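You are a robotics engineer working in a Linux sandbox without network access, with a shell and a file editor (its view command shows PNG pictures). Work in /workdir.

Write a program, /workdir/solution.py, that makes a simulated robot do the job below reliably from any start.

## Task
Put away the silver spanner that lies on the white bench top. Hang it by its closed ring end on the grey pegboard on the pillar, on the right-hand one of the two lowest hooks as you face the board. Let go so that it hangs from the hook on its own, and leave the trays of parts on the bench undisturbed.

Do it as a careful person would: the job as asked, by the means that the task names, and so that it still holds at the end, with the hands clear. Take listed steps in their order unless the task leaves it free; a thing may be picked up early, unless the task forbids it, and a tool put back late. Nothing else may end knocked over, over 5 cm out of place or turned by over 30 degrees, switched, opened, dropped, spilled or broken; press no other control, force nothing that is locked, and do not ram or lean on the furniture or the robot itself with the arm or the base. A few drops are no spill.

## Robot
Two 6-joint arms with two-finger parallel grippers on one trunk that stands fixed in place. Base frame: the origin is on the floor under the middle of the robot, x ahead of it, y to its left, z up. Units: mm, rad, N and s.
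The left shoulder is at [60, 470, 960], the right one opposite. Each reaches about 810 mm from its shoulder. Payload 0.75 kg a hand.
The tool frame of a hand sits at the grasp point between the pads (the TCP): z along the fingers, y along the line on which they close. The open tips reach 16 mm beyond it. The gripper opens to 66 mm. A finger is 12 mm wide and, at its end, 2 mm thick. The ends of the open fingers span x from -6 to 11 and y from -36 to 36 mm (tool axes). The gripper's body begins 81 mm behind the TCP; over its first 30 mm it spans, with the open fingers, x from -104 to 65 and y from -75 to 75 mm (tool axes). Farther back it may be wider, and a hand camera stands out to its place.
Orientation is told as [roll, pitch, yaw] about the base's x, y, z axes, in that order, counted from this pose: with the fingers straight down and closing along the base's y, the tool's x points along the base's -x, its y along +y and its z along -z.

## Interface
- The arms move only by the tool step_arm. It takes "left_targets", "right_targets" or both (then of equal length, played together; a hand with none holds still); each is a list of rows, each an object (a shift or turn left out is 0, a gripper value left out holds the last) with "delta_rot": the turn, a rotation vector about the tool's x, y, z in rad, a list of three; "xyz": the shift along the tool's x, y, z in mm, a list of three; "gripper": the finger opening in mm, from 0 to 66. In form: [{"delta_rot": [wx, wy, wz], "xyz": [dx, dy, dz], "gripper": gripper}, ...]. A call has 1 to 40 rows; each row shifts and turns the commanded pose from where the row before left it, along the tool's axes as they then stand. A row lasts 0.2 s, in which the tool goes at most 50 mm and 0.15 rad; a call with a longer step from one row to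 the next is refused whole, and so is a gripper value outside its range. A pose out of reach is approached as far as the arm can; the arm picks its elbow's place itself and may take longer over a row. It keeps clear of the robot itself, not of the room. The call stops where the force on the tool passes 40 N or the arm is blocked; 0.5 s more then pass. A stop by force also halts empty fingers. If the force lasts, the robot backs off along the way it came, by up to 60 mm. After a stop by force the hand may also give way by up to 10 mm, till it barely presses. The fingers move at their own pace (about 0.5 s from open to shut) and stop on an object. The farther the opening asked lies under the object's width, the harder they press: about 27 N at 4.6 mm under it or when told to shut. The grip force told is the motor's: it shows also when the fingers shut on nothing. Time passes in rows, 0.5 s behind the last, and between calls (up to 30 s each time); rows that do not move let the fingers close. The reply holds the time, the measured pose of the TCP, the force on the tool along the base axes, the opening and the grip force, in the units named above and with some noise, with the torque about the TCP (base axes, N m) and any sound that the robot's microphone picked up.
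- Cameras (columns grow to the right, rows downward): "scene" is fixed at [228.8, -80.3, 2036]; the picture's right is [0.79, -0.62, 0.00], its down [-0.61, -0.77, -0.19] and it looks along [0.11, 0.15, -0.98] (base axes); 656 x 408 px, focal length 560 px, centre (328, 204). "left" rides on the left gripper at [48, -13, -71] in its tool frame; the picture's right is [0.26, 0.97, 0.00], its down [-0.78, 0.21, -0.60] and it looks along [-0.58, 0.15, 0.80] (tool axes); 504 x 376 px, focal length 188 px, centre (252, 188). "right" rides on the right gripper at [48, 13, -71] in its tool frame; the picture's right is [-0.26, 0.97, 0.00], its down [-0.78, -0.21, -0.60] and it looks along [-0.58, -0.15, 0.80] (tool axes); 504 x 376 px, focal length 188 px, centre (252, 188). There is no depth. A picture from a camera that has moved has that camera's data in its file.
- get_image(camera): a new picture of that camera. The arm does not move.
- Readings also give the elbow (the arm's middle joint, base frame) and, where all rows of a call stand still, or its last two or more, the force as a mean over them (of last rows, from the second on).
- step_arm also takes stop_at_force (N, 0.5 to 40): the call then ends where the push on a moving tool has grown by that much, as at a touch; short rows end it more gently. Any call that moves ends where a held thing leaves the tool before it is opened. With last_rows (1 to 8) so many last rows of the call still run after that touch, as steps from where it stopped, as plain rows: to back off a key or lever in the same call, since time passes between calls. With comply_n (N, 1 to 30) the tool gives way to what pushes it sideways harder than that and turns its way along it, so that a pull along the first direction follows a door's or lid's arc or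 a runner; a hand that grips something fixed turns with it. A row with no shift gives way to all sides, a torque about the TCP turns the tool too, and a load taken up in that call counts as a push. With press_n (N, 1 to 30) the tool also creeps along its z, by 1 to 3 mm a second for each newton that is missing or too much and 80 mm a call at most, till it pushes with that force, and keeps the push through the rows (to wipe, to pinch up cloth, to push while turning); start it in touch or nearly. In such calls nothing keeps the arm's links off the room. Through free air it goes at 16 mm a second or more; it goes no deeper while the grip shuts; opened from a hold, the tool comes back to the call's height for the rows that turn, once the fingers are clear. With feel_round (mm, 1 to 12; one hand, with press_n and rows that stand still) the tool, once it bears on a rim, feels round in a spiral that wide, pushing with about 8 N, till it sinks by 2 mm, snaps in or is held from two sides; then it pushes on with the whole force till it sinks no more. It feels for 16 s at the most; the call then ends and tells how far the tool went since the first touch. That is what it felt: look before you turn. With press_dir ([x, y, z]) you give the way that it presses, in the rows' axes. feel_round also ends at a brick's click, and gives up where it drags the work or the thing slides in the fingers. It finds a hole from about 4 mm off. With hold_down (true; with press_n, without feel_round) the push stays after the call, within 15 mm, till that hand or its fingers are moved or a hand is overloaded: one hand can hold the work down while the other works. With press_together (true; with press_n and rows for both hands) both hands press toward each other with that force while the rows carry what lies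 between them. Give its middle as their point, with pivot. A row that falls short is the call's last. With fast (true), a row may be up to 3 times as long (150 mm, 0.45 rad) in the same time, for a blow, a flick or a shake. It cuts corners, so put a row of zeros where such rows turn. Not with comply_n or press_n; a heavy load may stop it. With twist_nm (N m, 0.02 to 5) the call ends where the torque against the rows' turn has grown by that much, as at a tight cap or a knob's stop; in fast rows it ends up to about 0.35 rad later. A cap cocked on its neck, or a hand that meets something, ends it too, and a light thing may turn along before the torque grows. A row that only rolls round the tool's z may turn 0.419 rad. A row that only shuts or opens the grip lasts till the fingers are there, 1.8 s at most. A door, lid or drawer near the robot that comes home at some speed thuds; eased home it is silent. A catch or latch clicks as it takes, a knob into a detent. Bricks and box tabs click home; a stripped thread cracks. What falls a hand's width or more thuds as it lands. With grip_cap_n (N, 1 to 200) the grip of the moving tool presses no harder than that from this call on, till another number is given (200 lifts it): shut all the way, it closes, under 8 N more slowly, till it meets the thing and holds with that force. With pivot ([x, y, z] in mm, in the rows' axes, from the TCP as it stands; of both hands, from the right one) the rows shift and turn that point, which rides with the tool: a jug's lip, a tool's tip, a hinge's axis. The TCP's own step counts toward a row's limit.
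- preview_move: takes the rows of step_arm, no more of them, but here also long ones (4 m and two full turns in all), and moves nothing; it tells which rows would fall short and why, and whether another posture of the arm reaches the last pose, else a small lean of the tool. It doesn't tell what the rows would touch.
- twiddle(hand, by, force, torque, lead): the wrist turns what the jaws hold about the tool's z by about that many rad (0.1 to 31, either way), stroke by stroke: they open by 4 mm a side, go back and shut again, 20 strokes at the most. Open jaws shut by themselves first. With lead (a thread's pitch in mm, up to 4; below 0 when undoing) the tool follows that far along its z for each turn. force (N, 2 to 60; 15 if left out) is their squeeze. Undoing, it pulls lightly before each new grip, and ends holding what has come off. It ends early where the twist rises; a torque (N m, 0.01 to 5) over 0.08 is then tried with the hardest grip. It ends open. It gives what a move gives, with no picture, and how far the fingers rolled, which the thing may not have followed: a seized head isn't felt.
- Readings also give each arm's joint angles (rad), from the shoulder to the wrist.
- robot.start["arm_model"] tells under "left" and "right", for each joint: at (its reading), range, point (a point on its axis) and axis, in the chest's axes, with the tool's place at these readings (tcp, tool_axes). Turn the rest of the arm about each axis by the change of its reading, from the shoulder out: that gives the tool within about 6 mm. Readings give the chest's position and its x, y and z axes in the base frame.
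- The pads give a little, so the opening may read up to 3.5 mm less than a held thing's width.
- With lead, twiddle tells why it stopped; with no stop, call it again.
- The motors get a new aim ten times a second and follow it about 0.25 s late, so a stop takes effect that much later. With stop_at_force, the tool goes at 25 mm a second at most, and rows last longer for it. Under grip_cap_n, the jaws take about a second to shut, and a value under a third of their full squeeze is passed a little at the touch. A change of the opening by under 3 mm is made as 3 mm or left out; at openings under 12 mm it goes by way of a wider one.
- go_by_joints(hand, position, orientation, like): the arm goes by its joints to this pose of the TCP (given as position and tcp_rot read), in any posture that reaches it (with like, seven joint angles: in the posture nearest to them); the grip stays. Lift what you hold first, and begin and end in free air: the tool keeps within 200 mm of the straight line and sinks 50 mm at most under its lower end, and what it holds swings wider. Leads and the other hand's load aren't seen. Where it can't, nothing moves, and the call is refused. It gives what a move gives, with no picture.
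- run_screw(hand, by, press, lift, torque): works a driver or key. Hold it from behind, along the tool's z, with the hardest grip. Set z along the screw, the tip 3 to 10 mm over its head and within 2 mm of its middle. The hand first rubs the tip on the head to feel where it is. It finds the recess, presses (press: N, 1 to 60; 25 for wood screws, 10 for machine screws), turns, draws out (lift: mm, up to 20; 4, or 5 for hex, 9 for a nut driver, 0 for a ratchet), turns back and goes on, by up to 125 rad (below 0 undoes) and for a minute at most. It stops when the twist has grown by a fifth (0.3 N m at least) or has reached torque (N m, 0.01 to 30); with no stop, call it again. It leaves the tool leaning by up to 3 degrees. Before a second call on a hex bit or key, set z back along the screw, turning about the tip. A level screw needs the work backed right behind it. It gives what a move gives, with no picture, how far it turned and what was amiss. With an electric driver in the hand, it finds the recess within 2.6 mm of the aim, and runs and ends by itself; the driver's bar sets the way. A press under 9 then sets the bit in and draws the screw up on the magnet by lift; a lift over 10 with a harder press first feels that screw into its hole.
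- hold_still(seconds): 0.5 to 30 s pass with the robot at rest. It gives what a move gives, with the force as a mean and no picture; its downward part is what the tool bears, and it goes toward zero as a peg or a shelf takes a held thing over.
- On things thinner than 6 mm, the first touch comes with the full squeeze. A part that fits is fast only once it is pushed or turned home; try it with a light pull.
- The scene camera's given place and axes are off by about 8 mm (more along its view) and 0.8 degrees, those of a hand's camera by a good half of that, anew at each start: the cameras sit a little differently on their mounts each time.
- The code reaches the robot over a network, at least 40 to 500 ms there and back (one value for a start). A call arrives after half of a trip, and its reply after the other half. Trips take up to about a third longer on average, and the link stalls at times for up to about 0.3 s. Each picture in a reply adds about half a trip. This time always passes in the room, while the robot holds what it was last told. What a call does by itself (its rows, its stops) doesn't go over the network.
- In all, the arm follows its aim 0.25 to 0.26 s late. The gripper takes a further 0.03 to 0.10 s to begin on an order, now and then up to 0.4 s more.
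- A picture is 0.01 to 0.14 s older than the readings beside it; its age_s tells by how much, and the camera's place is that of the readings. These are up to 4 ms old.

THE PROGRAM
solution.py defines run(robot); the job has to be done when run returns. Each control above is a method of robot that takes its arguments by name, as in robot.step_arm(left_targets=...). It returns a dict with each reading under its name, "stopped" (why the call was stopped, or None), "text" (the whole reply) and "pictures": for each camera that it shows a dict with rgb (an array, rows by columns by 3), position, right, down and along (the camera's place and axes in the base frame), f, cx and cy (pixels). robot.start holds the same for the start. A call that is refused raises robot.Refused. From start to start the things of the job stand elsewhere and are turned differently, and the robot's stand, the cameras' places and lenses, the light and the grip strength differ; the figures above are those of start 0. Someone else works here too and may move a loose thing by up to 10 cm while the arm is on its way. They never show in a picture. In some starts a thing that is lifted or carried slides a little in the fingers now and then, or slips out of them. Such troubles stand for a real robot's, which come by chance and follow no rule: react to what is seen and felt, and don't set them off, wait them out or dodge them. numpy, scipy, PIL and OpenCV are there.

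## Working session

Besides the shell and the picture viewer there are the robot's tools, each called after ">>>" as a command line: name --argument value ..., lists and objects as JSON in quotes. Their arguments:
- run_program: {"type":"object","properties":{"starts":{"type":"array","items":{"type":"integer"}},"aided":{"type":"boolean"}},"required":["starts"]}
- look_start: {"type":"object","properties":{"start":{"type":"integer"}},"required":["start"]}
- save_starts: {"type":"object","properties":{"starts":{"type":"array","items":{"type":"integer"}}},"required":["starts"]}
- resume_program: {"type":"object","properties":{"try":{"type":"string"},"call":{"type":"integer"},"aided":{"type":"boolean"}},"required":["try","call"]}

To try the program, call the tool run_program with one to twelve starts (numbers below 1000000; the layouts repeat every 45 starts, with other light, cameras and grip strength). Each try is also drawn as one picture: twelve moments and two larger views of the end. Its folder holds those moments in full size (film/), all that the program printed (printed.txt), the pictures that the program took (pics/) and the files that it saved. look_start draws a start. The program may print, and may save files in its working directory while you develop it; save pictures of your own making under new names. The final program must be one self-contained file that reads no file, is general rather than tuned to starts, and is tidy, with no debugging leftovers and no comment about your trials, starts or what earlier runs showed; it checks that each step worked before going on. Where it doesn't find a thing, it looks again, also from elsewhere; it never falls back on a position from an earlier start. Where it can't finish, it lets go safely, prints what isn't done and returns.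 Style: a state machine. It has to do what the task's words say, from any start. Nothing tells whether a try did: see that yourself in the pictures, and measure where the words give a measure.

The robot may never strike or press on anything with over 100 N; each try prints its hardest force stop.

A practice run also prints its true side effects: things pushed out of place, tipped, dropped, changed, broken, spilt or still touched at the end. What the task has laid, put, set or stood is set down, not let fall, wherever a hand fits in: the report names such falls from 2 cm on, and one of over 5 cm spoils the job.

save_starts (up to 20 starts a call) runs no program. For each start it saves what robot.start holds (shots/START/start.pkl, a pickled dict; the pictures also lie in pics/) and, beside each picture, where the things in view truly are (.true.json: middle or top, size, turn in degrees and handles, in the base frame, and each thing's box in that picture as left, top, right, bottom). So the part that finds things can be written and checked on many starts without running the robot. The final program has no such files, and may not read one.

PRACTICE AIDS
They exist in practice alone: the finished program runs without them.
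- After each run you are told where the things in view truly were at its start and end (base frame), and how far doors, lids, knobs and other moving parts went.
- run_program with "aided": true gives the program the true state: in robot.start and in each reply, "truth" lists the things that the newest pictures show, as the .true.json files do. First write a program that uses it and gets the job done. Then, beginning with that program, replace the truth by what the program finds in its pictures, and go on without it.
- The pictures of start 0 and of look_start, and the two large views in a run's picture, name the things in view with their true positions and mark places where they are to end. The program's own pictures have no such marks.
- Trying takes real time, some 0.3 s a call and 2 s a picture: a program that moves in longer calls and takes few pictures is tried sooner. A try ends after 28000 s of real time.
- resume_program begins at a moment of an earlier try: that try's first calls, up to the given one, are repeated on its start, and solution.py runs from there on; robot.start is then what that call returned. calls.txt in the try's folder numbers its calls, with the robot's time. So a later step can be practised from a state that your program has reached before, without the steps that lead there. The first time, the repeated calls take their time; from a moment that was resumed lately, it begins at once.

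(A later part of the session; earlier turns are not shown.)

```bash
cd /workdir && cat src/p4_arm.py src/p5_room.py
```

```text
# ---------------------------------------------------------------- the arms

class Trouble(Exception):
    """A step did not work out."""


class FellShort(Trouble):
    """An arm did not or cannot follow a way to its end."""


# Balls (x, y, z, radius) that cover a hand, in its tool frame.
HAND_BALLS = np.array([[4, 28, 5, 12], [4, -28, 5, 12], [0, 38, -40, 25], [0, -38, -40, 25], [0, 50, -95, 28],
                       [0, -50, -95, 28], [50, 0, -90, 28], [-72, 0, -110, 34], [0, 0, -140, 48], [0, 0, -200, 52]])


class Arm:
    """One arm: its kinematics, its camera, and moves that allow for the friction in its joints.

    Joint angles are as the motors read them; the true ones differ by `offsets`. A joint comes to
    rest a little off its command, by an amount that depends on the way it last turned. Both
    amounts are learned from the readings and taken off the following commands.
    """
    MOVING = [0, 1, 3, 4, 5, 6]

    def __init__(self, robot, hand):
        self.robot, self.hand = robot, hand
        model = robot.start["arm_model"][hand]
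        point, at = np.array(model["point"]), model["at"]
        self.side = np.sign(model["axis"][0][2])
        self.shoulder = point[1] + robot.start["chest position"]
        self.upper = turn(-Y * at[1]) @ turn(-Z * self.side * at[0]) @ (point[3] - point[1]) * [1, 0, 1]
        self.fore = norm(point[5] - point[3])
        self.reach = norm(model["tcp"] - point[5])
        self.low, self.high = np.array(model["range"])[self.MOVING].T
        self.offsets = np.zeros(6)
        self.lag_up = np.array([-4, 0, -10, -6, -5, -4]) / 1000
        self.lag_down = np.array([4, 40, 10, 6, 8, 4]) / 1000
        self.load, self.partner = None, None
        self.read(robot.start)
        self.command, self.aim = self.chain(self.q)[1], self.q
        picture = robot.start["pictures"][hand]
        self.mount = true_mount(View(picture), self.command.inverse() @ camera_of(picture))

    def chain(self, angles):
        """The elbow's place and the tool's pose."""
        R = turn(Z * self.side * angles[0]) @ turn(Y * angles[1])
        elbow = self.shoulder + R @ self.upper
        R = R @ turn(Y * angles[2])
        wrist = elbow + R[:, 2] * self.fore
        R = R @ turn(Z * self.side * angles[3]) @ turn(Y * angles[4]) @ turn(Z * self.side * angles[5])
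        return elbow, Pose(wrist + R[:, 2] * self.reach, R)

    def forward(self, q):
        return self.chain(q + self.offsets)[1]

    @property
    def pose(self):
        return self.forward(self.q)

    def postures(self, pose):
        """All joint angles within the limits that give a pose."""
        w = pose.p - pose.R[:, 2] * self.reach - self.shoulder
        upper = norm(self.upper)
        bend = (w @ w - upper ** 2 - self.fore ** 2) / (2 * upper * self.fore)
        if abs(bend) >= 1:
            return []
        bend, crank = np.arccos(bend), np.arctan2(self.upper[0], self.upper[2])
        swing = np.arctan2(w[1], w[0])
        lift = (np.arctan2(norm(w[:2]), w[2]) - crank
                - np.arctan2(self.fore * np.sin(bend), upper + self.fore * np.cos(bend)))
        W = (turn(Z * swing) @ turn(Y * (lift + bend + crank))).T @ pose.R
        found = [np.array([self.side * swing, lift, bend + crank,
                           self.side * np.arctan2(s * W[1, 2], s * W[0, 2]),
                           s * np.arccos(np.clip(W[2, 2], -1, 1)),
                           self.side * np.arctan2(s * W[2, 1], -s * W[2, 0])]) - self.offsets for s in (1, -1)]
        return [q for q in found if self.leeway(q) > 0.04]

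    def leeway(self, q):
        """How far the nearest joint is from its limit."""
        return float(np.minimum(q - self.low, self.high - q).min())

    def strain(self, q):
        """How awkward a posture is: a stretched elbow, a straight wrist, a joint near its limit."""
        return (np.maximum(0, [(1.15 - q[2]) / 0.1, (0.4 - abs(q[4])) / 0.15, (0.4 - self.leeway(q)) / 0.15]) ** 2).sum()

    def balls(self, q):
        """Middles and radii of balls that cover the arm, from the upper arm to the hand and what that holds."""
        elbow, tool = self.chain(q + self.offsets)
        wrist = tool.p - tool.R[:, 2] * self.reach
        middles = [(self.shoulder + elbow) / 2, *np.linspace(elbow, wrist, 5)[:4], *(tool @ HAND_BALLS[:, :3])]
        radii = [45, 55, 45, 40, 45, *HAND_BALLS[:, 3]]
        if self.load:
            middles += list(tool @ self.load @ np.outer([-76, -40, 40, 74], X))
            radii += [15] * 4
        return np.array(middles), np.array(radii)

    def own_clearance(self, q, middles, radii):
        """How far the hand keeps from the arm's base and upper arm, and the wrist from above the shoulder."""
        own = np.array([self.shoulder - 50 * Z, self.shoulder, (self.shoulder + middles[0]) / 2, middles[0]])
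        gaps = cdist(middles[5:], own) - radii[5:, None] - [85, 65, 45, 45]
        ahead = (turn(Y * q[1]) @ self.upper)[0] + self.fore * np.sin(q[1] + q[2])
        return min(gaps.min(), ahead - 45)

    def read(self, reply):
        """Take the readings; the joint angles are fitted to the tool's pose, which is read more steadily."""
        pose = Pose(reply[self.hand + "_position"], from_rpy(reply[self.hand + "_tcp_rot"]))
        near = np.array(reply[self.hand + "_joint angles"])[self.MOVING]
        self.q = least_squares(lambda q: np.r_[self.chain(q)[1].gap(pose, 200), 10 * (q - near)], near).x
        self.width = reply[self.hand + "_gripper_width"]

    def look(self):
        return View(self.robot.get_image(camera=self.hand)["pictures"][self.hand], self.pose @ self.mount)

    def looking(self, eye, target, up, dip):
        """The tool's pose with its camera at `eye` and the target some degrees under the line of the fingers."""
        R = frame(target - eye, up) @ turn(Y * dip * DEG)
        return Pose(eye - R @ self.mount.p, R)

    def settle(self):
        """Make the present pose the commanded one, from which the next rows count."""
        self.command, self.aim = self.chain(self.q)[1], self.q
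        with contextlib.suppress(self.robot.Refused):
            self.read(self.robot.go_by_joints(hand=self.hand, position=self.command.p.tolist(),
                                              orientation=to_rpy(self.command.R).tolist(),
                                              like=np.insert(self.q, 2, 0).tolist()))

    def send(self, rows):
        for first in range(0, len(rows), 40):
            try:
                reply = self.robot.step_arm(**{self.hand + "_targets": rows[first:first + 40]})
            except self.robot.Refused as why:
                self.settle()
                raise Trouble(f"a move of the {self.hand} arm was refused: {why}")
            self.read(reply)
            self.partner.read(reply)
            if reply["stopped"]:
                self.settle()
                raise Trouble(f"the {self.hand} arm was {reply['stopped']}")
            if f"{self.hand} hand out of reach" in reply["text"]:
                break
        else:
            if norm(self.chain(self.q)[1].gap(self.command, 300)) < 65:
                return
        self.settle()
        raise FellShort(f"the {self.hand} arm fell short of its aim")

    def follow(self, path, learn=True):
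        """Run through a list of joint angles, one to a row."""
        rows, last, lag = [], self.q, np.clip(self.q - self.aim, self.lag_up, self.lag_down)
        way = np.zeros(6)
        for q, ahead in zip(path, path[1:] + path[-1:]):
            moves = np.abs(ahead - last) > 0.0015
            way = np.where(moves, np.sign(ahead - last), way)
            lag = np.where(moves, np.where(way > 0, self.lag_up, self.lag_down), lag)
            last = np.where(moves, q, last)
            self.aim = np.clip(q - lag, self.low + 0.01, self.high - 0.01)
            goal, begin = self.chain(self.aim)[1], self.command
            parts = int(max(norm(goal.p - begin.p) / 48, begin.angle_to(goal) / 0.145)) + 1
            for part in range(1, parts + 1):
                reached = begin.toward(goal, part / parts)
                step = self.command.inverse() @ reached
                rows.append({"xyz": step.p.tolist(), "delta_rot": turn_vector(step.R).tolist()})
                self.command = reached
        before = self.q
        self.send(rows + [{}])
        if learn and np.abs(self.q - path[-1]).max() < 0.1:
            miss = np.clip(self.q - path[-1], -0.03, 0.03) * (way != 0)
            moved = np.abs(self.q - before) > 0.02
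            self.lag_up += miss * np.where(way > 0, 1, 0.3 * moved)
            self.lag_down += miss * np.where(way < 0, 1, 0.3 * moved)
            self.lag_up = np.minimum(self.lag_up, self.lag_down)

    @staticmethod
    def eased(rows):
        """Shares of the way for a move that begins and ends gently."""
        rows = int(np.ceil(rows * 1.5)) + 1
        return (1 - np.cos(np.pi * np.arange(1, rows + 1) / rows)) / 2

    def swing(self, goal, speed=38):
        """Go to these joint angles, turning all joints together; the speed is in mm a row."""
        way = [self.forward(q) for q in np.linspace(self.q, goal, 9)]
        length = sum(max(norm(b.p - a.p), 300 * a.angle_to(b)) for a, b in zip(way, way[1:]))
        length = max(length, 200 * np.abs(goal - self.q).max())
        self.follow([self.q + (goal - self.q) * share for share in self.eased(length / speed)])
        if np.abs(self.q - goal).max() > 0.15:
            raise FellShort(f"the {self.hand} arm came to another posture")

    def trace(self, poses, q):
        """Joint angles through a list of poses without a jump from q on, or None."""
        path = [q]
        for pose in poses:
            near = [q for q in self.postures(pose) if np.abs(q - path[-1]).max() < 0.7]
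            if not near:
                return None
            path += near
        return path[1:]

    def move(self, goal, speed=25, within=None, learn=True):
        """Go straight to a pose; with `within`, correct until the reading is that near to it."""
        for _ in range(4):
            here = self.pose
            length = max(norm(goal.p - here.p), 300 * here.angle_to(goal))
            path = self.trace([here.toward(goal, share) for share in self.eased(length / speed)], self.q)
            if path is None:
                raise FellShort(f"the {self.hand} arm cannot go straight to {goal.p.round()}")
            self.follow(path, learn)
            if within is None or norm(goal.p - self.pose.p) < within:
                break

    def ease_off(self):
        """Stop pressing on what the hand touches."""
        self.follow([self.q], learn=False)

    def grip(self, width):
        self.send([{"gripper": float(width)}, {}, {}])


# ---------------------------------------------------------------- the room

FAR = 3000.0
BENCH_TOP, TRUNK_TOP, TRUNK_FRONT = 800.0, 832.0, 180.0
BENCH_EDGE = 22.0    # about how far the bench begins behind the board's face


def find_edge(view, point):
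    """The x at which the white top ends toward the robot, within 40 mm of a point as high; None if it is not plain."""
    offsets = np.arange(-40, 40, 0.5)
    points = point + offsets[:, None, None] * X + np.arange(-70, 71, 4)[:, None] * Y
    grey = np.median(view.brightness(points), axis=1)
    step = np.argmax(grey[6:] - grey[:-6]) + 3
    plain = view.shows(points[step]).mean() > 0.6 and np.median(grey[step:]) > 1.5 * np.median(grey[:step])
    return point[0] + offsets[step] if plain else None


class Room:
    """Where the board is, how the arms are calibrated by it, and what they must keep clear of."""

    def __init__(self, arms):
        self.arms = arms
        self.sightings = []
        self.corner = None
        self.boxes = self.furniture()

    def furniture(self):
        """Boxes (lowest and highest corner) round the trunk, the mast, the bench and the pillar."""
        boxes = [[[-240, -FAR, 0], [TRUNK_FRONT, FAR, TRUNK_TOP + 15]], [[-175, -45, 0], [-85, 45, FAR]],
                 [[0, -FAR, 0], [FAR, FAR, BENCH_TOP]]]
        if self.corner is None:
            return np.array(boxes + [[[190, -120, 0], [FAR, 380, FAR]]])
        beside_board = [[[-3, -40, -FAR], [FAR, 365, FAR]],     # pillar
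                        [[-100, 60, 195], [0, 270, FAR]],       # hooks
                        [[-70, 55, 40], [0, 95, FAR]],          # where the spanner is to hang
                        [[130, -105, 160], [FAR, 0, 320]],      # switches
                        [[275, -FAR, -FAR], [FAR, 0, -180]]]    # trays
        return np.vstack([boxes, np.add(beside_board, self.corner)])

    def clearance(self, arm, q, other_arm=True):
        middles, radii = arm.balls(q)
        outside = np.maximum(self.boxes[:, 0] - middles[:, None], middles[:, None] - self.boxes[:, 1])
        depth = np.minimum(outside.max(axis=2), 0)
        gaps = [(np.linalg.norm(np.maximum(outside, 0), axis=2) + depth).min(axis=1) - radii]
        for other in self.arms:
            if other_arm and other is not arm:
                others, sizes = other.balls(other.q)
                gaps.append((np.linalg.norm(middles[:, None] - others, axis=2) - sizes).min(axis=1) - radii)
        return min(float(np.min(gaps)), arm.own_clearance(q, middles, radii))

    def route(self, arm, goal):
        """Postures to pass on a way that does not come near anything, by growing a tree from either end."""
        ends = [(q, self.clearance(arm, q) - 4) for q in (arm.q, goal)]
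        random, weights = np.random.default_rng(0), np.array([3, 3, 2, 1, 1, 0.6])

        def advance(begin, end):
            """The last posture on a direct swing up to which it is free."""
            way = np.linspace(begin, end, int(np.abs(end - begin).max() / 0.05) + 3)
            for last, q in zip(way, way[1:]):
                if self.clearance(arm, q) < min(22, *(gap + 40 * norm(q - root) for root, gap in ends)):
                    return last
            return end

        def free(begin, end):
            return advance(begin, end) is end

        def grow(tree, toward):
            """Add a branch to a tree, which is a list of ways from its root."""
            way = min(tree, key=lambda way: norm((way[-1] - toward) * weights))
            q = advance(way[-1], toward)
            if q is toward or norm(q - way[-1]) > 0.15:
                tree.append(way + [q if q is toward else q + 0.2 * (way[-1] - q)])
            return tree[-1]

        if free(arm.q, goal):
            return [goal]
        trees, ways = [[[arm.q]], [[goal]]], []
        for count, spread in enumerate(np.linspace(0.25, 1.0, 3000)):
            via = arm.q + (goal - arm.q) * np.clip(random.uniform(-0.3, 1.3), 0, 1) + spread * random.normal(size=6)
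            if arm.leeway(via) > 0.15 and via[2] > 1.1:
                first = grow(trees[count % 2], via)
                second = grow(trees[1 - count % 2], first[-1])
                if second[-1] is first[-1]:
                    ways.append((first + second[-2::-1])[::1 - 2 * (count % 2)])
            if len(ways) == 5:
                break
        if not ways:
            raise Trouble(f"there is no free way for the {arm.hand} arm")
        way = min(ways, key=lambda way: np.linalg.norm(np.diff(way, axis=0) * weights, axis=1).sum())
        short = [arm.q]
        while way:
            reached = next((i for i in range(len(way) - 1, 0, -1) if free(short[-1], way[i])), 0)
            short, way = short + [way[reached]], way[reached + 1:]
        return short[1:]

    def travel(self, arm, goal):
        for _ in range(4):
            with contextlib.suppress(FellShort):
                for q in self.route(arm, goal):
                    arm.swing(q, speed=25 if arm.load else 38)
                return
        raise Trouble(f"the {arm.hand} arm does not get to its posture")

    def cost(self, arm, q, other_arm=True):
        """How awkward a posture is, and how near it comes to anything."""
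        return arm.strain(q) + (max(0, 45 - self.clearance(arm, q, other_arm)) / 8) ** 2

    def best_posture(self, arm, choices):
        """The posture for the best of these (pose, drawback) pairs, or None."""
        found = [(drawback + self.cost(arm, q) + 0.3 * norm(q - arm.q), q) for pose, drawback in choices
                 for q in arm.postures(pose) if self.clearance(arm, q) > 10]
        return min(found, key=lambda pair: pair[0])[1] if found else None

    def go_to_best(self, arm, choices):
        goal = self.best_posture(arm, choices)
        if goal is None:
            raise Trouble(f"the {arm.hand} arm cannot get to {choices[0][0].p.round()}")
        self.travel(arm, goal)

    def sight_board(self, arm):
        """Look at the board and improve the calibration by it; tells whether it was seen."""
        view = arm.look()
        fit = find_holes(view)
        if fit is None:
            return False
        holes = on_plain_ground(view, *fit)
        shift = np.zeros(3)
        if self.corner is not None:
            shift = np.round((view.camera.p - fit[0].p - self.corner) / PITCH) * [0, PITCH, PITCH]
        view.camera = fit[0].shifted(shift)
        self.sightings.append(Sighting(arm, arm.q, view, holes + shift))
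        own = [sighting for sighting in self.sightings if sighting.arm is arm]
        lowest = hole_range(np.vstack([sighting.holes for sighting in own]))[0]
        for sighting in own:
            sighting.view.camera = sighting.view.camera.shifted(-lowest)
            sighting.holes[:] -= lowest
        self.calibrate()
        return True

    def calibrate(self):
        """Fit the board's place and both arms' joint offsets to all sightings."""
        usual = np.tile([0.7, 0.7, 0.7, 3.0, 1.5, 3.0], 2) * DEG

        def misses(x):
            offsets = dict(zip(self.arms, (x[3:] * usual).reshape(2, 6)))
            gaps = [(arm.chain(q + offsets[arm])[1] @ arm.mount).gap(view.camera.shifted(x[:3]), 180) / 1.5
                    for arm, q, view, _ in self.sightings]
            return np.r_[np.ravel(gaps), x[3:]]

        x = least_squares(misses, np.zeros(15)).x
        self.corner = x[:3]
        for arm, offsets in zip(self.arms, (x[3:] * usual).reshape(2, 6)):
            arm.offsets = offsets
        self.boxes = self.furniture()


Sighting = namedtuple("Sighting", "arm q view holes")
```

```bash
cd /workdir && sed -n 1,300p src/p6_job.py
```

```text
# ---------------------------------------------------------------- the job

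# On a flat top the fingertips get only a shallow hold of the shaft. So the right hand slides the spanner till its
# open end sticks out over the bench's edge, and takes it there, deep between the pads.
BALANCE = 7 * X
STAGING, INSET = 45, 17    # how far inside the edge the balance is put: first to turn it, then for good
TIPS = Pose([4.5, 0, 16.5])

# The left hand takes it from the other face, nearer the ring.
LEFT_GRASP = Pose([-33, 0, 0], frame(Z, -X) @ turn(Y * 22 * DEG))
EMPTY_WIDTH = 3.0
SHAFT_WIDTHS = 7.8, 19.0    # as the gripper reads them

# The ring's way on to the hook: its middle, and by how many degrees its bore points down.
UP_TIP, ALONG_ROD = unit(HOOK[3] - HOOK[2]), unit(HOOK[1] - HOOK[2])
THREADING = [(HOOK[3] + 42 * UP_TIP - 20 * X, 50), (HOOK[3] + 36 * UP_TIP, 54), (HOOK[3] + 23 * UP_TIP, 54),
             (HOOK[3] + 11 * UP_TIP, 54), (HOOK[3] + 3 * UP_TIP, 54), (HOOK[3] - 4 * UP_TIP, 54),
             (HOOK[3] - 11 * UP_TIP, 48), (HOOK[2] + 4 * UP_TIP, 38), (HOOK[2] + UP_TIP + 1.5 * ALONG_ROD, 27),
             (HOOK[2] + 6 * ALONG_ROD, 17), (HOOK[2] + 16 * ALONG_ROD, 8), (HOOK[2] + 33 * ALONG_ROD, 2)]
OVER_TIP, ON_WIRE = 3, 6    # the last stage before the ring meets the wire, and the first at which it would stay
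SEAT = THREADING[-1][0] - 3.4 * Z
PATIENCE = 6    # troubles in any one state
UNFIT = 30      # the cost from which a posture is too awkward to try


def upright(ring, pitch, slant):
    """The spanner's pose with its ring uppermost and its bore toward the board, pitched down.

    A slant swings the hand that holds it round to the left.
    """
    R = turn(-Z * slant * DEG) @ turn(Y * pitch * DEG) @ turn(X * slant * pitch / 35 * DEG) @ frame(X, -Z)
    return Pose(ring, R) @ Pose(-RING)


def tips_on(point, heading, lean, roll=0):
    """The tool's pose with its fingertips on a point, the camera's side leaning toward a heading."""
    R = frame(-Z, heading) @ turn(-Y * lean * DEG) @ turn(X * roll * DEG)
    return Pose(point + 4.5 * np.sin(lean * DEG) * Z, R) @ TIPS.inverse()


class Job:
    """A state machine: each state does one step, checks it, and returns the next state."""

    def __init__(self, robot):
        self.left, self.right = Arm(robot, "left"), Arm(robot, "right")
        self.left.partner, self.right.partner = self.right, self.left
        self.room = Room([self.left, self.right])
        self.hook = None     # the pose of the hook's root, as the left hand last saw it
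        self.lying = None    # the spanner's pose, as it was last seen lying
        self.inset = None    # how far inside the bench's edge its balance then was
        self.stage = None    # how far the left hand has come along THREADING
        self.slant = 0       # by how many degrees it comes from the left
        self.moves, self.troubles, self.hung = Counter(), Counter(), False

    def run(self):
        state = self.find_board
        while state and self.troubles["give_up"] < 3:
            try:
                state = state()
            except Trouble as trouble:
                print(f"Trouble in {state.__name__}: {trouble}.")
                self.troubles[state.__name__] += 1
                state = self.recover if self.troubles["recover"] <= PATIENCE else self.give_up
        print("The spanner hangs on the hook." if self.hung else "Not done: the spanner is not seen to hang on the hook.")

    # ---- states

    def find_board(self):
        """The right hand finds the board, and is calibrated by it."""
        self.left.settle()
        self.right.settle()
        for eye in ([50, -90, 1230], [20, -130, 1330], [60, -30, 1150]):
            if self.view_board(self.right, np.array(eye), np.array([420, 130, 1200]), 0):
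                break
        else:
            raise Trouble("the pegboard is not to be seen")
        for eye, roll in (([-270, -110, 200], -25), ([-230, -130, 120], 25)):
            self.view_board(self.right, self.room.corner + eye, self.room.corner + [0, 75, 190], roll)
        return self.find_hook

    def find_hook(self):
        """The left hand looks at the board from several sides, till the hook is plain to see."""
        self.park(self.right)
        room, seen = self.room, 0
        for eye, roll in (([-270, 250, 200], 0), ([-240, 180, 140], -25), ([-230, 130, 290], 20),
                          ([-200, 200, 240], 0), ([-190, 20, 190], 0), ([-200, 120, 130], 20)):
            seen += self.view_board(self.left, room.corner + eye, room.corner + [0, 75, 190], roll)
            if seen >= 3:
                root = find_hook([s.view for s in room.sightings], np.vstack([s.holes for s in room.sightings]))
                if root is not None:
                    self.hook = Pose(room.corner + root)
                    return self.find_spanner
        raise Trouble("the hook is not to be seen")

    def find_spanner(self):
        """The right hand takes a close look at whatever may be the spanner."""
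        self.park(self.left)
        self.right.grip(66)
        for guess in self.sightings_of_spanner():
            view = self.overlook(guess.p, 235, guess.R[:, 0])
            fits = find_lying(view, guess.p, 120, 1.25, 2) if view else []
            if fits and fits[0].score > 0.36:
                self.lying = fits[0].pose
                self.inset = FAR if self.on_trunk() else self.see_inset(view)
                shift, angle = self.way_to_edge()
                sticks_out = shift[0] > -8 and abs(shift[1]) < 30 and abs(angle) < 25 * DEG
                return self.pick_up if sticks_out or self.on_trunk() else self.slide_to_edge
        self.lying = None
        raise Trouble("the spanner is not to be seen")

    def slide_to_edge(self):
        """Pinch the spanner, slide it toward the bench's edge, and turn its open end outward."""
        arm = self.right
        cost, pinch, above = self.plan_touch(arm, self.pinches())
        if cost > 7 and self.moves["pull"] < 4 and self.plan_touch(arm, self.rakes())[0] < min(cost, UNFIT):
            return self.pull_closer
        if cost > UNFIT or self.moves["slide"] > 12:
            raise Trouble("the spanner cannot be brought to the bench's edge")
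        self.moves["slide"] += 1
        self.take(pinch, above, self.touch_down)
        shift, angle = self.way_to_edge()
        if norm(shift) > 50 or abs(angle) > 40 * DEG:
            shift += (STAGING - INSET) * X
        arm.follow(self.plan_slide(shift, angle), learn=False)
        self.lying = Pose(self.lying.p + shift, frame(Z, -X))
        arm.ease_off()
        arm.grip(48)
        arm.move(arm.pose.shifted(35 * Z), speed=10, learn=False)
        return self.find_spanner

    def pull_closer(self):
        """Rake a spanner that lies far off and crosswise toward the robot, with both fingertips."""
        arm, (heading, way) = self.right, self.way_to_pull()
        _, begin, above = self.plan_touch(arm, self.rakes())
        self.moves["pull"] += 1
        self.room.travel(arm, above)
        arm.move(begin.shifted(25 * Z), speed=10, within=3)
        self.touch_down(arm, begin, 17)
        arm.ease_off()
        arm.move(arm.pose.shifted((way + 12) * heading - 3 * Z), speed=8, learn=False)
        arm.move(arm.pose.shifted(25 * Z - 8 * heading), speed=8, learn=False)
        self.lying = self.lying.shifted(way * heading)
        return self.find_spanner

    def pick_up(self):
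        arm = self.right
        cost, grasp, above = self.plan_touch(arm, self.pinches() if self.on_trunk() else self.deep_grasps())
        if cost > UNFIT:
            raise Trouble("the spanner lies out of reach")
        self.take(grasp, above, self.touch_down if self.on_trunk() else self.lower)
        held = arm.pose.inverse() @ self.lying
        along = (held.inverse() @ TIPS.p) * X
        between_pads = frame(held.R[:, 2] * [1, 0, 1], held.R[:, 0] * [1, 0, 1])
        arm.load = Pose((held @ along) * [1, 0, 1], between_pads) @ Pose(-along)
        arm.move(arm.pose.shifted(32 * Z), speed=8)
        self.room.go_to_best(arm, self.lifts())
        self.room.go_to_best(arm, self.carries(grasp.R))
        self.check_hold(arm)
        return self.hand_over

    def hand_over(self):
        """The left hand takes the spanner, steering by its camera; then the right lets go."""
        left, right = self.left, self.right
        offered, waiting = self.plan_meeting()
        left.grip(48)
        self.room.travel(left, waiting)
        self.room.travel(right, offered)
        left.move(self.see_offered(28, range(-48, 25, 12)) @ LEFT_GRASP @ Pose(-45 * Z), speed=12, within=4)
        left.move(self.see_offered(15) @ LEFT_GRASP, speed=12, within=4)
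        for _ in range(3):
            grasp = self.see_held(right, left.look()) @ LEFT_GRASP
            if norm(grasp.p - left.pose.p) < 3.5:
                break
            left.move(grasp, speed=8)
        self.shut(left)
        left.load, right.load = left.pose.inverse() @ right.pose @ right.load, None
        right.grip(40)
        self.draw_back(right, 80)
        self.check_hold(left)
        return self.go_to_hook

    def go_to_hook(self):
        self.park(self.right)
        self.see_held(self.left, self.left.look())
        self.slant, begin = self.plan_threading()
        self.room.travel(self.left, begin)
        self.stage = 0
        return self.thread

    def thread(self):
        """Lead the ring over the hook's tip and along its rod, checking each stage by the camera.

        An aim is bettered by coming the same way again, since the joints have play.
        """
        self.see_ring()
        self.lead_ring(1)
        self.lead_ring(2)
        for _ in range(6):
            if norm(np.cross(self.lead_ring(OVER_TIP), UP_TIP)) < 2:
                break
            self.left.move(self.tool_for(*THREADING[OVER_TIP - 1]), speed=7)
        else:
            raise Trouble("the ring does not come in line with the hook's tip")
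        for stage in range(OVER_TIP + 1, len(THREADING)):
            miss = self.lead_ring(stage)
            if norm(miss) > 8 or stage <= ON_WIRE and miss @ UP_TIP > 5.5:
                raise Trouble("the ring has caught on the hook")
        return self.lower_on_rod

    def lower_on_rod(self):
        self.left.move(self.tool_for(SEAT - 5 * Z, THREADING[-1][1]), speed=4, learn=False)
        if off_wire(self.see_ring()) > 6.5:
            raise Trouble("the rod does not bear the ring")
        return self.let_go

    def let_go(self):
        arm = self.left
        arm.ease_off()
        arm.grip(22)
        arm.load = None
        arm.grip(60)
        return self.check_hanging

    def check_hanging(self):
        """Take the hand away and see that the spanner hangs on the rod by its ring."""
        arm = self.left
        self.stage, released = None, arm.pose
        for away in ([0, 0, -50], [0, 0, -85], [10, -35, -85], [10, 35, -85]):
            arm.move(released @ Pose(away), speed=15)
            view = arm.look()
            self.see_board(view)
            fit = best_of(find_held(view, self.hook @ upright(SEAT, 0, self.slant), 25))
            hanging = self.hook.inverse() @ fit.pose
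            if fit.score > 0.35 and off_wire(hanging @ RING) < BORE_RADIUS + 2 and hanging.R[2, 0] < -0.9:
                self.hung = True
                arm.move(released @ Pose(-100 * Z))
                return None
        raise Trouble("the spanner is not on the hook")

    def recover(self):
        """Get the hands free after a trouble, and go on from where the spanner is."""
        left, right = self.left, self.right
        for arm in (left, right):
            if arm.load:
                arm.grip(0)
            if arm.width < EMPTY_WIDTH:
                arm.load = None
            if not arm.load and arm.width < 45:
                arm.grip(48)
        if self.stage is not None and (self.stage > ON_WIRE or not left.load):
            return self.let_go
        while self.stage is not None:
            with contextlib.suppress(FellShort):
                left.move(self.tool_for(*THREADING[self.stage]), speed=8, learn=False)
            self.stage = self.stage - 1 if self.stage else None
        if norm(left.pose.p - right.pose.p) < 120:
            self.draw_back(right if left.load else left, 80)
        if self.room.clearance(right, right.q, other_arm=False) < 25 and right.pose.R[2, 2] < -0.5:
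            right.move(self.raised(right, right.pose, 40), speed=12)
        if self.hung or max(self.troubles.values()) > PATIENCE:
            return self.give_up
        if self.hook is None:
            return self.find_board
        return self.go_to_hook if left.load else self.hand_over if right.load else self.find_spanner

    def give_up(self):
        """Lay the spanner down, if a hand still holds it: the right on the bench, the left on the trunk."""
        for arm in (self.left, self.right):
            if arm.load:
                x, y, _ = self.room.corner
                place = [x + 110, y - 380, BENCH_TOP] if arm is self.right else [60, 170, TRUNK_TOP]
                level = frame(-np.sign(arm.load.R[2, 2]) * Z, X) @ arm.load.R.T
                _, pose, above = self.plan_touch(arm, [
                    (Pose(place, turn(Z * heading * DEG) @ level) @ TIPS.inverse(), 0)
                    for heading in range(0, 360, 20)])
                if pose is None:
                    raise Trouble("there is no place to lay the spanner down")
                self.room.travel(arm, above)
                with contextlib.suppress(Trouble):
                    self.touch_down(arm, pose, 23)
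                arm.ease_off()
                arm.load = None
                arm.grip(48)
                arm.move(self.raised(arm, arm.pose, 70))
        return None

    # ---- looking

    def view_board(self, arm, eye, target, roll):
        rolled = turned(Z * roll * DEG)
        self.room.go_to_best(arm, [(arm.looking(eye + aside * Y, target, Z, 14) @ rolled, (aside / 40) ** 2)
                                   for aside in range(-80, 81, 40)])
        return self.room.sight_board(arm)

    def overlook(self, target, distance, along=None):
        """A view down on a point, with a direction running between the fingers; None if there is no way to it.

        After a vain search, it is taken from another side.
        """
        arm, choices, aslant = self.right, [], 15 * (self.troubles["find_spanner"] % 3)
```

```bash
cd /workdir && sed -n 300,600p src/p6_job.py
```

```text
        arm, choices, aslant = self.right, [], 15 * (self.troubles["find_spanner"] % 3)
        inward = unit((arm.shoulder - target) * [1, 1, 0])
        for tilt, swing in itertools.product(np.arange(0, 60, 5), (-30, 0, 30)):
            side = turn(Z * swing * DEG) @ inward
            eye = target + distance * (np.cos(tilt * DEG) * Z + np.sin(tilt * DEG) * side)
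            drawback = ((tilt - aslant) / 25) ** 2 + (swing / 30) ** 2
            choices += [(arm.looking(eye, target, up, 14 if along is None else 21), drawback)
                        for up in ([side] if along is None else [along, -along])]
        if self.room.best_posture(arm, choices) is None:
            return None
        self.room.go_to_best(arm, choices)
        return arm.look()

    def sightings_of_spanner(self):
        """Poses where the spanner may lie: where it last lay, then what shows on the bench and on the trunk."""
        if self.lying:
            yield self.lying
        x, y, _ = self.room.corner
        bench, trunk = BENCH_TOP + HALF_HEIGHT, TRUNK_TOP + HALF_HEIGHT
        for place in np.array([[x + 150, y - 260, bench], [x + 150, y - 450, bench], [x + 230, y - 180, bench],
                               [60, -50, trunk], [x + 230, y - 620, bench], [60, -230, trunk]]):
            view = self.overlook(place, 380)
            if view:
                yield from (fit.pose for fit in find_lying(view, place, 300, 2.0, 4) if fit.score > 0.27)

    def on_trunk(self):
        return self.lying.p[0] < TRUNK_FRONT + 40

    def see_inset(self, view):
        """How far inside the bench's edge the spanner's balance lies; if it is far, the room's plan will do."""
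        balance = self.lying @ (BALANCE - HALF_HEIGHT * Z)
        by_plan = self.room.corner[0] + BENCH_EDGE
        if balance[0] - by_plan > STAGING + 45:
            return balance[0] - by_plan
        edge = find_edge(view, np.r_[by_plan, balance[1:]])
        if edge is None:
            raise Trouble("the bench's edge is not to be seen")
        return balance[0] - edge

    def see_lying(self):
        fit = follow_lying(self.right.look(), self.lying)
        if fit.score < 0.38:
            raise Trouble("the spanner is no longer where it lay")
        self.lying = fit.pose

    def see_offered(self, span, sags=(0,)):
        """The pose of the spanner in the right hand, about whose pads it may have swung, by the left hand's camera."""
        right, view = self.right, self.left.look()
        fits = [fit for sag in sags for fit in find_held(view, right.pose @ turned(Y * sag * DEG) @ right.load, span)]
        fit = best_of(fit for fit in fits if norm((fit.pose.inverse() @ right.pose.p)[1:]) < 27)
        return self.note_load(right, fit, fit.score > 0.38)

    def see_held(self, holder, view):
        """The pose of the spanner in a hand, from a close view of its ring and from where the pads have it."""
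        guess = holder.pose @ holder.load
        pivot = guess @ (holder.load.inverse().p * X)
        fit = best_of(find_held(view, guess, 10, pivot))
        if fit.score < 0.5:
            fit = best_of([fit, *find_held(view, guess, 30, pivot)])
        return self.note_load(holder, fit, min(fit.score, fit.ring) > 0.33)

    def note_load(self, holder, fit, plain):
        self.check_hold(holder)
        if not plain:
            raise Trouble(f"the spanner is not to be seen in the {holder.hand} hand")
        holder.load = holder.pose.inverse() @ fit.pose
        return fit.pose

    def see_board(self, view):
        """Correct the hook's pose by the board's holes in a view of the left hand; tells whether they showed."""
        fit = find_holes(view)
        if fit is None:
            return False
        board = view.camera @ fit[0].inverse()
        hook = board @ Pose(np.round((board.inverse() @ self.hook.p) / PITCH) * [0, PITCH, PITCH])
        if norm(hook.gap(self.hook, 100)) > 18:
            return False
        self.hook = hook
        return True

    def see_ring(self):
        """Where the ring of the spanner in the left hand is, from the hook's root."""
        view = self.left.look()
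        if not self.see_board(view) and self.stage <= OVER_TIP:
            raise Trouble("the board's holes do not show")
        return self.hook.inverse() @ self.see_held(self.left, view) @ RING

    # ---- planning

    def way_to_edge(self):
        """The shift and turn that bring the spanner to the bench's edge, clear of the pillar and in easy reach."""
        (x, y, _), shoulder, now = self.room.corner, self.right.shoulder, (self.lying @ BALANCE)[1]
        reach = np.sqrt(max(535 ** 2 - (x + BENCH_EDGE + STAGING - shoulder[0]) ** 2, 80 ** 2))
        then = min(max(now, y - 480), y - 240, shoulder[1] + reach)
        return np.array([INSET - self.inset, then - now, 0]), np.arctan2(self.lying.R[1, 0], -self.lying.R[0, 0])

    def way_to_pull(self):
        """The way across the spanner toward the robot, and how far it can go so and still lie well within the edge."""
        across = self.lying.R[:, 1] * np.sign(self.lying.R[:, 1] @ (self.right.shoulder - self.lying.p))
        return across, min((self.inset - STAGING - 30 * abs(self.lying.R[0, 0])) / max(-across[0], 0.2), 120)

    def rakes(self):
        """Poses with the right fingertips beyond the spanner, each with its drawback; none if it has no room."""
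        heading, way = self.way_to_pull()
        return [(tips_on(self.lying @ [along, 0, -HALF_HEIGHT] - beyond * heading, turn(Z * skew * DEG) @ heading, lean),
                 (lean / 40) ** 2 + (skew / 12) ** 2 + (along / 25) ** 2 + 60 / beyond - 2)
                for along in range(-50, 51, 25) for beyond in (32, 20) for skew in (-20, -10, 0, 10, 20)
                for lean in range(15, 53, 6) if way > 25]

    def pinches(self):
        """Poses with the right fingertips astride the spanner's balance and within the edge, each with its drawback."""
        inward = self.lying.R[:, 1] * np.sign(self.lying.R[0, 1])
        spot = self.lying @ (BALANCE - HALF_HEIGHT * Z) + inward * np.clip(8 + 26 * inward[0] - self.inset, 0, 12)
        return [(tips_on(spot, turn(Z * skew * DEG) @ self.lying.R[:, 0] * end, lean, roll),
                 (skew / 12) ** 2 + (lean / 20) ** 2 + (roll / 4) ** 2)
                for end in (1, -1) for skew in range(-20, 21, 5) for lean in range(0, 46, 5) for roll in (-4, -2, 0, 2, 4)]

    def deep_grasps(self):
        """Poses with the right pads on the shaft, just clear of the bench's edge."""
        spot = self.lying @ (BALANCE + (max(self.inset, 10) + 17) / -self.lying.R[0, 0] * X)
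        return [(tips_on(spot - 14 * Z, self.lying.R[:, 0] * end, 0), (1 - end) / 2) for end in (1, -1)]

    def lifts(self):
        """Poses in which the right hand holds the spanner clear of the top that it lay on, and well over that top."""
        here = self.right.pose
        x = 60 if self.on_trunk() else self.room.corner[0] + BENCH_EDGE + 55
        return [(Pose([x - short, here.p[1], here.p[2] + 50], turn(-Y * lean * DEG) @ here.R), short / 8 + lean / 30)
                for short in range(0, 81, 20) for lean in range(0, 41, 10)]

    @staticmethod
    def carries(R):
        """Poses over the trunk with about these axes; were the hand to pitch on its way, the spanner might swing."""
        return [(Pose([70, y, z], turn(Z * swing * DEG) @ R), abs(swing) / 30)
                for y in (-160, -220) for z in (1080, 1120) for swing in (-60, -30, 0, 30, 60)]

    def plan_slide(self, shift, angle):
        """Joint angles that draw the right fingertips over the bench, upright at the end, and then turn them.

        The ring is thicker than the shaft. Where it may have to come back over the edge, it is lifted clear for that.
        """
        arm, inward = self.right, max(shift[0], 0) * X
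        begin = arm.pose.shifted(-3 * Z) @ TIPS
        upright = Pose(begin.p + shift - inward - 4.5 * abs(begin.R[2, 0]) * Z, frame(-Z, begin.R[:, 0]))
        rows = max(norm(shift) / 8, begin.angle_to(upright) / 0.04)
        drawing = [begin.toward(upright, share) for share in arm.eased(rows)]
        for angle in (angle, angle - 2 * np.pi * np.sign(angle), angle / 2, 0):
            turning = [Pose(upright.p + inward * share, turn(Z * angle * share) @ upright.R)
                       for share in arm.eased(max(abs(angle) / 0.12, inward[0] / 8))]
            if abs(angle) > 95 * DEG or inward[0] > 6:
                hop = 13 * Z * arm.eased(2)[:, None]
                turning = [*map(upright.shifted, hop), *(pose.shifted(hop[-1]) for pose in turning),
                           *map(turning[-1].shifted, hop[-1] - hop)]
            path = arm.trace([pose @ TIPS.inverse() for pose in drawing + turning], arm.q)
            if path and abs(angle) < 4.5:
                return path
        raise Trouble("the right arm cannot slide the spanner from where it lies")

    def plan_touch(self, arm, choices):
        """Of these (pose, drawback) pairs the best: its cost, its pose, and a posture above it."""
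        plans = [(drawback + arm.strain(q) + self.room.cost(arm, above) + 0.1 * norm(q[3::2]) ** 2, pose, above)
                 for pose, drawback in choices for q in arm.postures(pose)
                 for above in arm.trace([self.raised(arm, pose, 60)], q) or []]
        return min(plans, key=lambda plan: plan[0], default=(np.inf, None, None))

    def plan_meeting(self):
        """Postures over the trunk: the right hand's to offer the spanner, the left hand's to wait before it.

        After a trouble, another of the good pairs is taken.
        """
        def approaches(arm, pose):
            return [(self.room.cost(arm, q, False) + self.room.cost(arm, back, False) + 0.1 * norm(q - arm.q) ** 2, q, back)
                    for q in arm.postures(pose) for back in arm.trace([pose @ Pose(-90 * Z)], q) or []]

        plans, leans = [], (-20, 0, 20)
        for x, z, yaw, pitch, roll in itertools.product((90, 140), (1100, 1170), leans, leans, range(0, 360, 30)):
            bore = turn(Z * yaw * DEG) @ turn(X * pitch * DEG) @ -Y
            spanner = Pose([x, 0, z], frame(bore, -Z) @ turn(Z * roll * DEG))
            offers = approaches(self.right, spanner @ self.right.load.inverse())
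            plans += [(a + b, offered, waiting) for b, _, waiting in approaches(self.left, spanner @ LEFT_GRASP)
                      for a, offered, _ in offers]
        if not plans:
            raise Trouble("the hands have no place to meet")
        plans.sort(key=lambda plan: plan[0])
        return plans[min(4 * self.troubles["hand_over"], len(plans) - 1)][1:]

    def plan_threading(self):
        """The slant and the first posture that make the threading easiest for the left arm."""
        arm, plans = self.left, []
        for slant in range(0, 21, 4):
            poses = [self.tool_for(ring, pitch, slant) for ring, pitch in THREADING]
            for begin in arm.postures(poses[0]):
                path = arm.trace(poses, begin)
                if path:
                    cost = max(map(arm.strain, path)) + self.room.cost(arm, begin) / 4
                    plans.append((cost + (slant / 10) ** 2, slant, begin))
        if not plans:
            raise Trouble("the left arm cannot reach the hook")
        return min(plans, key=lambda plan: plan[0])[1:]

    def tool_for(self, ring, pitch, slant=None):
        """The left tool's pose that brings the ring to a place given from the hook's root."""
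        return self.hook @ upright(ring, pitch, self.slant if slant is None else slant) @ self.left.load.inverse()

    @staticmethod
    def raised(arm, pose, height):
        """A pose higher up and, if it is far out, nearer to the shoulder."""
        inward = (arm.shoulder - pose.p) * [1, 1, 0]
        return pose.shifted(height * (Z + unit(inward) * np.clip((norm(inward) - 400) / 400, 0, 0.5)))

    # ---- moving

    def take(self, pose, above, descend):
        """Bring the right fingers astride the lying spanner, steering by the camera, and shut them."""
        arm, hold = self.right, self.lying.inverse() @ pose
        arm.grip(52)
        self.room.travel(arm, above)
        self.see_lying()
        arm.move((self.lying @ hold).shifted(26 * Z), speed=10, within=3)
        self.see_lying()
        descend(arm, self.lying @ hold)
        self.see_lying()
        if norm((self.lying @ hold).p - arm.pose.p) > 12:
            raise Trouble("the fingers have not come down astride the spanner")
        self.shut(arm)

    def lead_ring(self, stage):
        """Move the ring to a stage of THREADING, and see by how much it misses that."""
        self.stage = stage
        self.left.move(self.tool_for(*THREADING[stage]), speed=7, learn=stage <= OVER_TIP)
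        return self.see_ring() - THREADING[stage][0]

    @staticmethod
    def lower(arm, pose):
        arm.move(pose, speed=5, learn=False)
        if arm.pose.p[2] > pose.p[2] + 7:
            raise Trouble("the fingers do not get past the bench's edge")

    @staticmethod
    def touch_down(arm, pose, start=8):
        """Lower the hand in small steps, from a height over a pose, till it stops following and presses lightly."""
        reached = [np.inf, np.inf]
        for height in range(start, -34, -3):
            arm.move(pose.shifted(height * Z), speed=5, learn=False)
            reached.append(arm.pose.p[2] - pose.p[2])
            if reached[-1] > max(height + 6.5, reached[-3] - 2.5):
                arm.move(arm.pose.shifted(-3 * Z), learn=False)
                return
        raise Trouble(f"the {arm.hand} hand finds no ground")

    @staticmethod
    def shut(arm):
        arm.grip(0)
        if not SHAFT_WIDTHS[0] < arm.width < SHAFT_WIDTHS[1]:
            raise Trouble(f"the {arm.hand} hand shut to {arm.width:.0f} mm, not on the shaft")

    @staticmethod
    def draw_back(arm, way):
        arm.move(arm.pose @ Pose(-way * Z), speed=15)

    @staticmethod
    def check_hold(arm):
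        if arm.width < EMPTY_WIDTH:
            raise Trouble(f"the {arm.hand} hand has lost the spanner")

    def park(self, arm):
        """Take a hand out of the other one's way, unless it is out of it already."""
        if arm.pose.p[1] * arm.side > -130:
            self.room.go_to_best(arm, [(Pose([x, -260 * arm.side, 1130], frame(X - down * Z, Z)), down + abs(x - 250) / 100)
                                       for x in (50, 120, 190, 250) for down in (0.5, 1, 2)])


def run(robot):
    Job(robot).run()
```

```bash
cd /workdir && cat dev/t26.py dev/mk.sh dev/brief.py; cat dev/devlog.py | head -120; ls runs | tail -30
```

```text
# offline: whole motion plan with a perfect arm, over a grid of rooms
exec(open('dev/t21.py').read().split('def case')[0])
START=start(0)
def case(a):
    hx,hy,k=a; rng=np.random.default_rng(k+hx*7+hy)
    rb=Rb(); rb.start=START; J=Job(rb); room=J.room; out=[]; L,R=J.left,J.right; step=''
    corner=np.array([hx+54,hy-75,1016.5])
    def sight(s,arm):
        if s.corner is None: s.corner=corner; s.boxes=s.furniture()
        return True
    Room.sight_board=sight
    globals()['find_hook']=lambda v,h:np.array([0,75,225.])
    room.sightings=[Sighting(0,0,0,np.zeros((1,3)))]
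    for arm in (L,R): arm.offsets=rng.normal(size=6)*[.5,.5,.5,2,1,2]*DEG
    worst=[99]
    def ff(self,path,learn=True):
        if step not in('thread','slide','pick','meet2'):
            old=room.corner,room.boxes; room.corner=corner; room.boxes=room.furniture()
            c=min(room.clearance(self,q) for q in path); room.corner,room.boxes=old
            if c<12: out.append(f'[{step} clear {c:.0f}]')
        fake_follow(self,path)
    Arm.follow=ff
    ST.update(sp=Pose([hx+72+24,min(hy-330,-200),804],frame(Z,-X)),hold=None)
    try:
        step='board'; J.find_board(); step='hook'; J.find_hook(); step='park'; J.park(L)
        J.lying=ST['sp']; J.inset=17; shift,_=J.way_to_edge(); ST['sp']=J.lying=J.lying.shifted(shift*Y)
        step='look'; J.overlook(J.lying.p,235,J.lying.R[:,0])
        step='pick'; J.pick_up(); out.append(f'carry{room.cost(R,R.q):.0f}')
        R.load=turned(Y*rng.choice([0,0,-20,-40])*DEG)@R.load
        step='meet'; sag=R.load; R.load=R.pose.inverse()@ST['sp']; o,w=J.plan_meeting(); room.travel(L,w); room.travel(R,o); R.load=sag
        step='meet2'; sp=(R.pose@R.load).nudged(rng.normal(size=6)*[5,5,5,8,4,3],100); L.move(sp@LEFT_GRASP@Pose(-45*Z)); L.move(sp@LEFT_GRASP); out.append(f'L{L.strain(L.q):.0f}')
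        L.load=(L.pose.inverse()@sp)@turned(Y*rng.uniform(-6,6)*DEG); R.load=None; ST['hold']=None; J.draw_back(R,80)
        step='go'; J.park(R); J.slant,b=J.plan_threading(); room.travel(L,b)
        step='thread'; st=[]
        for ring,p in THREADING: L.move(J.tool_for(ring,p)); st.append(L.strain(L.q))
        out.append(f'slant{J.slant} strain{max(st):.0f}'); L.load=None; rel=L.pose
        for away in ([0,0,-50],[0,0,-85],[10,-35,-85],[10,35,-85],[0,0,-100]): step='thread'; out.append('.'); L.move(rel@Pose(away))
    except Trouble as e: out.append(f'TROUBLE {step} {e}')
    return f'{hx} {hy} '+' '.join(out).replace('. ','.')
if __name__=='__main__':
    print(sorted(Counter(tuple(t['top'][:2]) for s in range(30) for t in truth(s) if 'hook' in t['name']).items()))
    with Pool(2) as P:
        for r in P.imap(case,[(hx,hy,k) for hx in range(229,530,50) for hy in range(-9,242,50) for k in range(1)]): print(r,flush=True)
#!/bin/bash
cd /workdir; cat src/p[0-9]*.py dev/devlog.py "$@" > solution.py; python3 -c "import ast;ast.parse(open('solution.py').read())"
import sys,re,glob
for d in sorted(sum((glob.glob(f'runs/{a}*') for a in sys.argv[1:]),[])):
    try: lines=open(d+'/log.txt').read().split('\n')
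    except FileNotFoundError: continue
    s=int(d.split('start')[1]); out=[]; sp=None; last=None; worst=0; wire=0; tries=0
    for l in lines:
        m=re.search(r'look \d+ right \w+ \[([^\]]*)\] (\S+)',l)
        if m: sp=(list(map(float,m[1].split(','))),float(m[2]))
        if 'see_inset' in l: out.append(f"in{float(l.split()[-1]):.0f}"+(f"({sp[0][0]:.0f},{sp[1]:.0f}°)" if sp else ''))
        if '== pull' in l: out.append('PULL')
        m=re.search(r'grip (\w)\w+ 0 ([\d.]+)',l)
        if m: out.append(m[1]+m[2])
        m=re.search(r'stage (\d+) err \[([^\]]*)\] aside ([\d.]+) wire ([\d.]+) inhand \[([^\]]*)\]',l)
        if m:
            st=int(m[1]); v=list(map(float,m[5].split()))
            if last is None or abs(v[0]-last[0])>1.5 or abs(v[2]-last[2])>2: out.append(f'h{st}:{v[0]:.0f},{v[2]:.0f}'); last=v
            if st==3: out.append(f'a{float(m[3]):.1f}')
            if st>=4: out.append(f'{float(m[3] if st==4 else m[4]):.1f}')
        if 'PRINT' in l: out.append('['+l.split('PRINT')[1].strip().replace('Trouble in ','!')[:70]+']')
    print(d[5:],*out)
# ---- development only
import pickle, time
np.set_printoptions(linewidth=200,suppress=True,precision=2)
ARMS=[]; LOG=[]; TEXT=[]; THINGS={}; TAG=['']; CLOCK=[0]
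def note(*a): TEXT.append(f'[{CLOCK[0]:.0f}] '+' '.join(str(np.round(x,2)) if isinstance(x,(float,np.ndarray)) else str(x) for x in a))
def savelog():
    pickle.dump(LOG,open('log.pkl','wb')); open('log.txt','w').write('\n'.join(TEXT)+'\n')
class Spy:
    def __init__(s,robot):
        s._r=robot; s.start=robot.start; s.Refused=robot.Refused; s._t(robot.start)
    def _t(s,r):
        s.last=r
        if 't' in r: CLOCK[0]=r['t']
        for t in r.get('truth',[]) or []: THINGS[t['name']]=t
        return r
    def __getattr__(s,n): return lambda **k: s._t(getattr(s._r,n)(**k))
_follow=Arm.follow
def _f(self,path,learn=True):
    try: _follow(self,path,learn)
    finally:
        g=self.forward(path[-1])
        note('  mv',self.hand[0],len(path),g.p.round(),'err',(self.pose.p-g.p).round(1),(turn_vector(self.pose.R@g.R.T)/DEG).round(1),'q',self.q.round(2),'lag',((self.q-self.aim)*1000).round(),'F',np.round(self.robot.last.get(self.hand+'_ft_force',[0,0,0])),'w',self.width)
Arm.follow=_f
_look=Arm.look
def _l(self):
    v=_look(self); r=self.robot.last
    sp=[t for t in r.get('truth',[]) or [] if t['name']=='spanner']
    LOG.append(dict(tag=TAG[0],hand=self.hand,pic=r['pictures'][self.hand],q=self.q,offsets=self.offsets,tool=(self.pose.p,self.pose.R),cam=(v.camera.p,v.camera.R),width=self.width,sp=sp[0] if sp else None,load=self.load and (self.load.p,self.load.R),t=CLOCK[0],other=[((a.pose.p,a.pose.R),a.load and (a.load.p,a.load.R)) for a in ARMS if a is not self]))
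    note('look',len(LOG)-1,self.hand,TAG[0],*([sp[0]['centre'],sp[0]['yaw'],sp[0].get('tilt')] if sp else []))
    return v
Arm.look=_l
def _wrap(cls,name,fmt):
    f=getattr(cls,name)
    def g(self,*a,**k):
        if fmt is None: TAG[0]=name; note('==',name); SEQ.append(name)
        r=f(self,*a,**k)
        if fmt: note('  ',name,*fmt(self,r,*a))
        return r
    g.__name__=name; setattr(cls,name,g)
def _wrapf(name,fmt):
    f=globals()[name]
    def g(*a,**k):
        r=f(*a,**k); note('  ',name,*fmt(r,*a)); return r
    globals()[name]=g
SEQ=[]
def _fit(f):
    if LOG: LOG[-1].setdefault('fits',[]).append((f.pose.p,f.pose.R,f.score))
    return [f.pose.p.round(1),round(float(np.degrees(np.arctan2(f.pose.R[1,0],f.pose.R[0,0])))),np.array(f[1:])]
for n in 'find_board find_hook find_spanner slide_to_edge lower_on_rod pick_up pull_closer hand_over go_to_hook thread let_go check_hanging recover give_up'.split(): _wrap(Job,n,None)
_wrap(Job,'see_ring',lambda s,r:['stage',s.stage,'err',(r-THREADING[s.stage][0]).round(1),'aside',norm(np.cross(r-THREADING[s.stage][0],UP_TIP)),'wire',off_wire(r),'inhand',(s.left.load@RING).round(1),s.left.load.R[:,0],'drift',(s.hook@HOOK[3]-s.room.corner-[0,75,225]-HOOK[3]).round(1)])
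_wrap(Job,'see_inset',lambda s,r,v:[r])
_wrap(Job,'plan_touch',lambda s,r,a,c:[r[0],r[2]])
_wrap(Room,'sight_board',lambda s,r,a:[r,s.corner,a.offsets/DEG,len(s.sightings[-1].holes) if r else 0])
_wrap(Arm,'settle',lambda s,r:[s.hand,s.q])
_wrap(Arm,'grip',lambda s,r,w:[s.hand,w,s.width])
_wrapf('find_hook',lambda r,v,h:[r,r is not None and hook_score(v,Pose(r))])
_wrapf('find_lying',lambda r,*a:[x for f in r[:3] for x in _fit(f)+['|']])
_wrapf('follow_lying',lambda r,*a:_fit(r))
_nl=Job.note_load
def _n(self,holder,fit,plain):
    if fit.pose:
        g=holder.pose@holder.load
        note('   held',holder.hand[0],*_fit(fit),'ring off',(fit.pose@RING-g@RING).round(1),'ang',fit.pose.angle_to(g)/DEG,'pads',(fit.pose.inverse()@holder.pose.p).round(1),'x',(holder.pose.inverse()@fit.pose).R[:,0])
    return _nl(self,holder,fit,plain)
Job.note_load=_n
_print=print
def print(*a): _print(*a); note('PRINT',*a)
def run(robot):
    job=Job(Spy(robot)); ARMS[:]=[job.left,job.right]
    try: job.run()
    finally: _print(' '.join(s[:9] for s in SEQ),f't={CLOCK[0]:.0f}'); savelog()
046_start50
046_start53
046_start54
046_start6
046_start66
047_start4
048_start111
048_start46
048_start47
048_start48
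048_start51
048_start52
048_start57
048_start63
048_start65
048_start90
048_start98
048_start99
049_start46
049_start47
049_start52
049_start53
049_start55
049_start57
049_start58
049_start59
049_start6
049_start60
049_start63
049_start66
```

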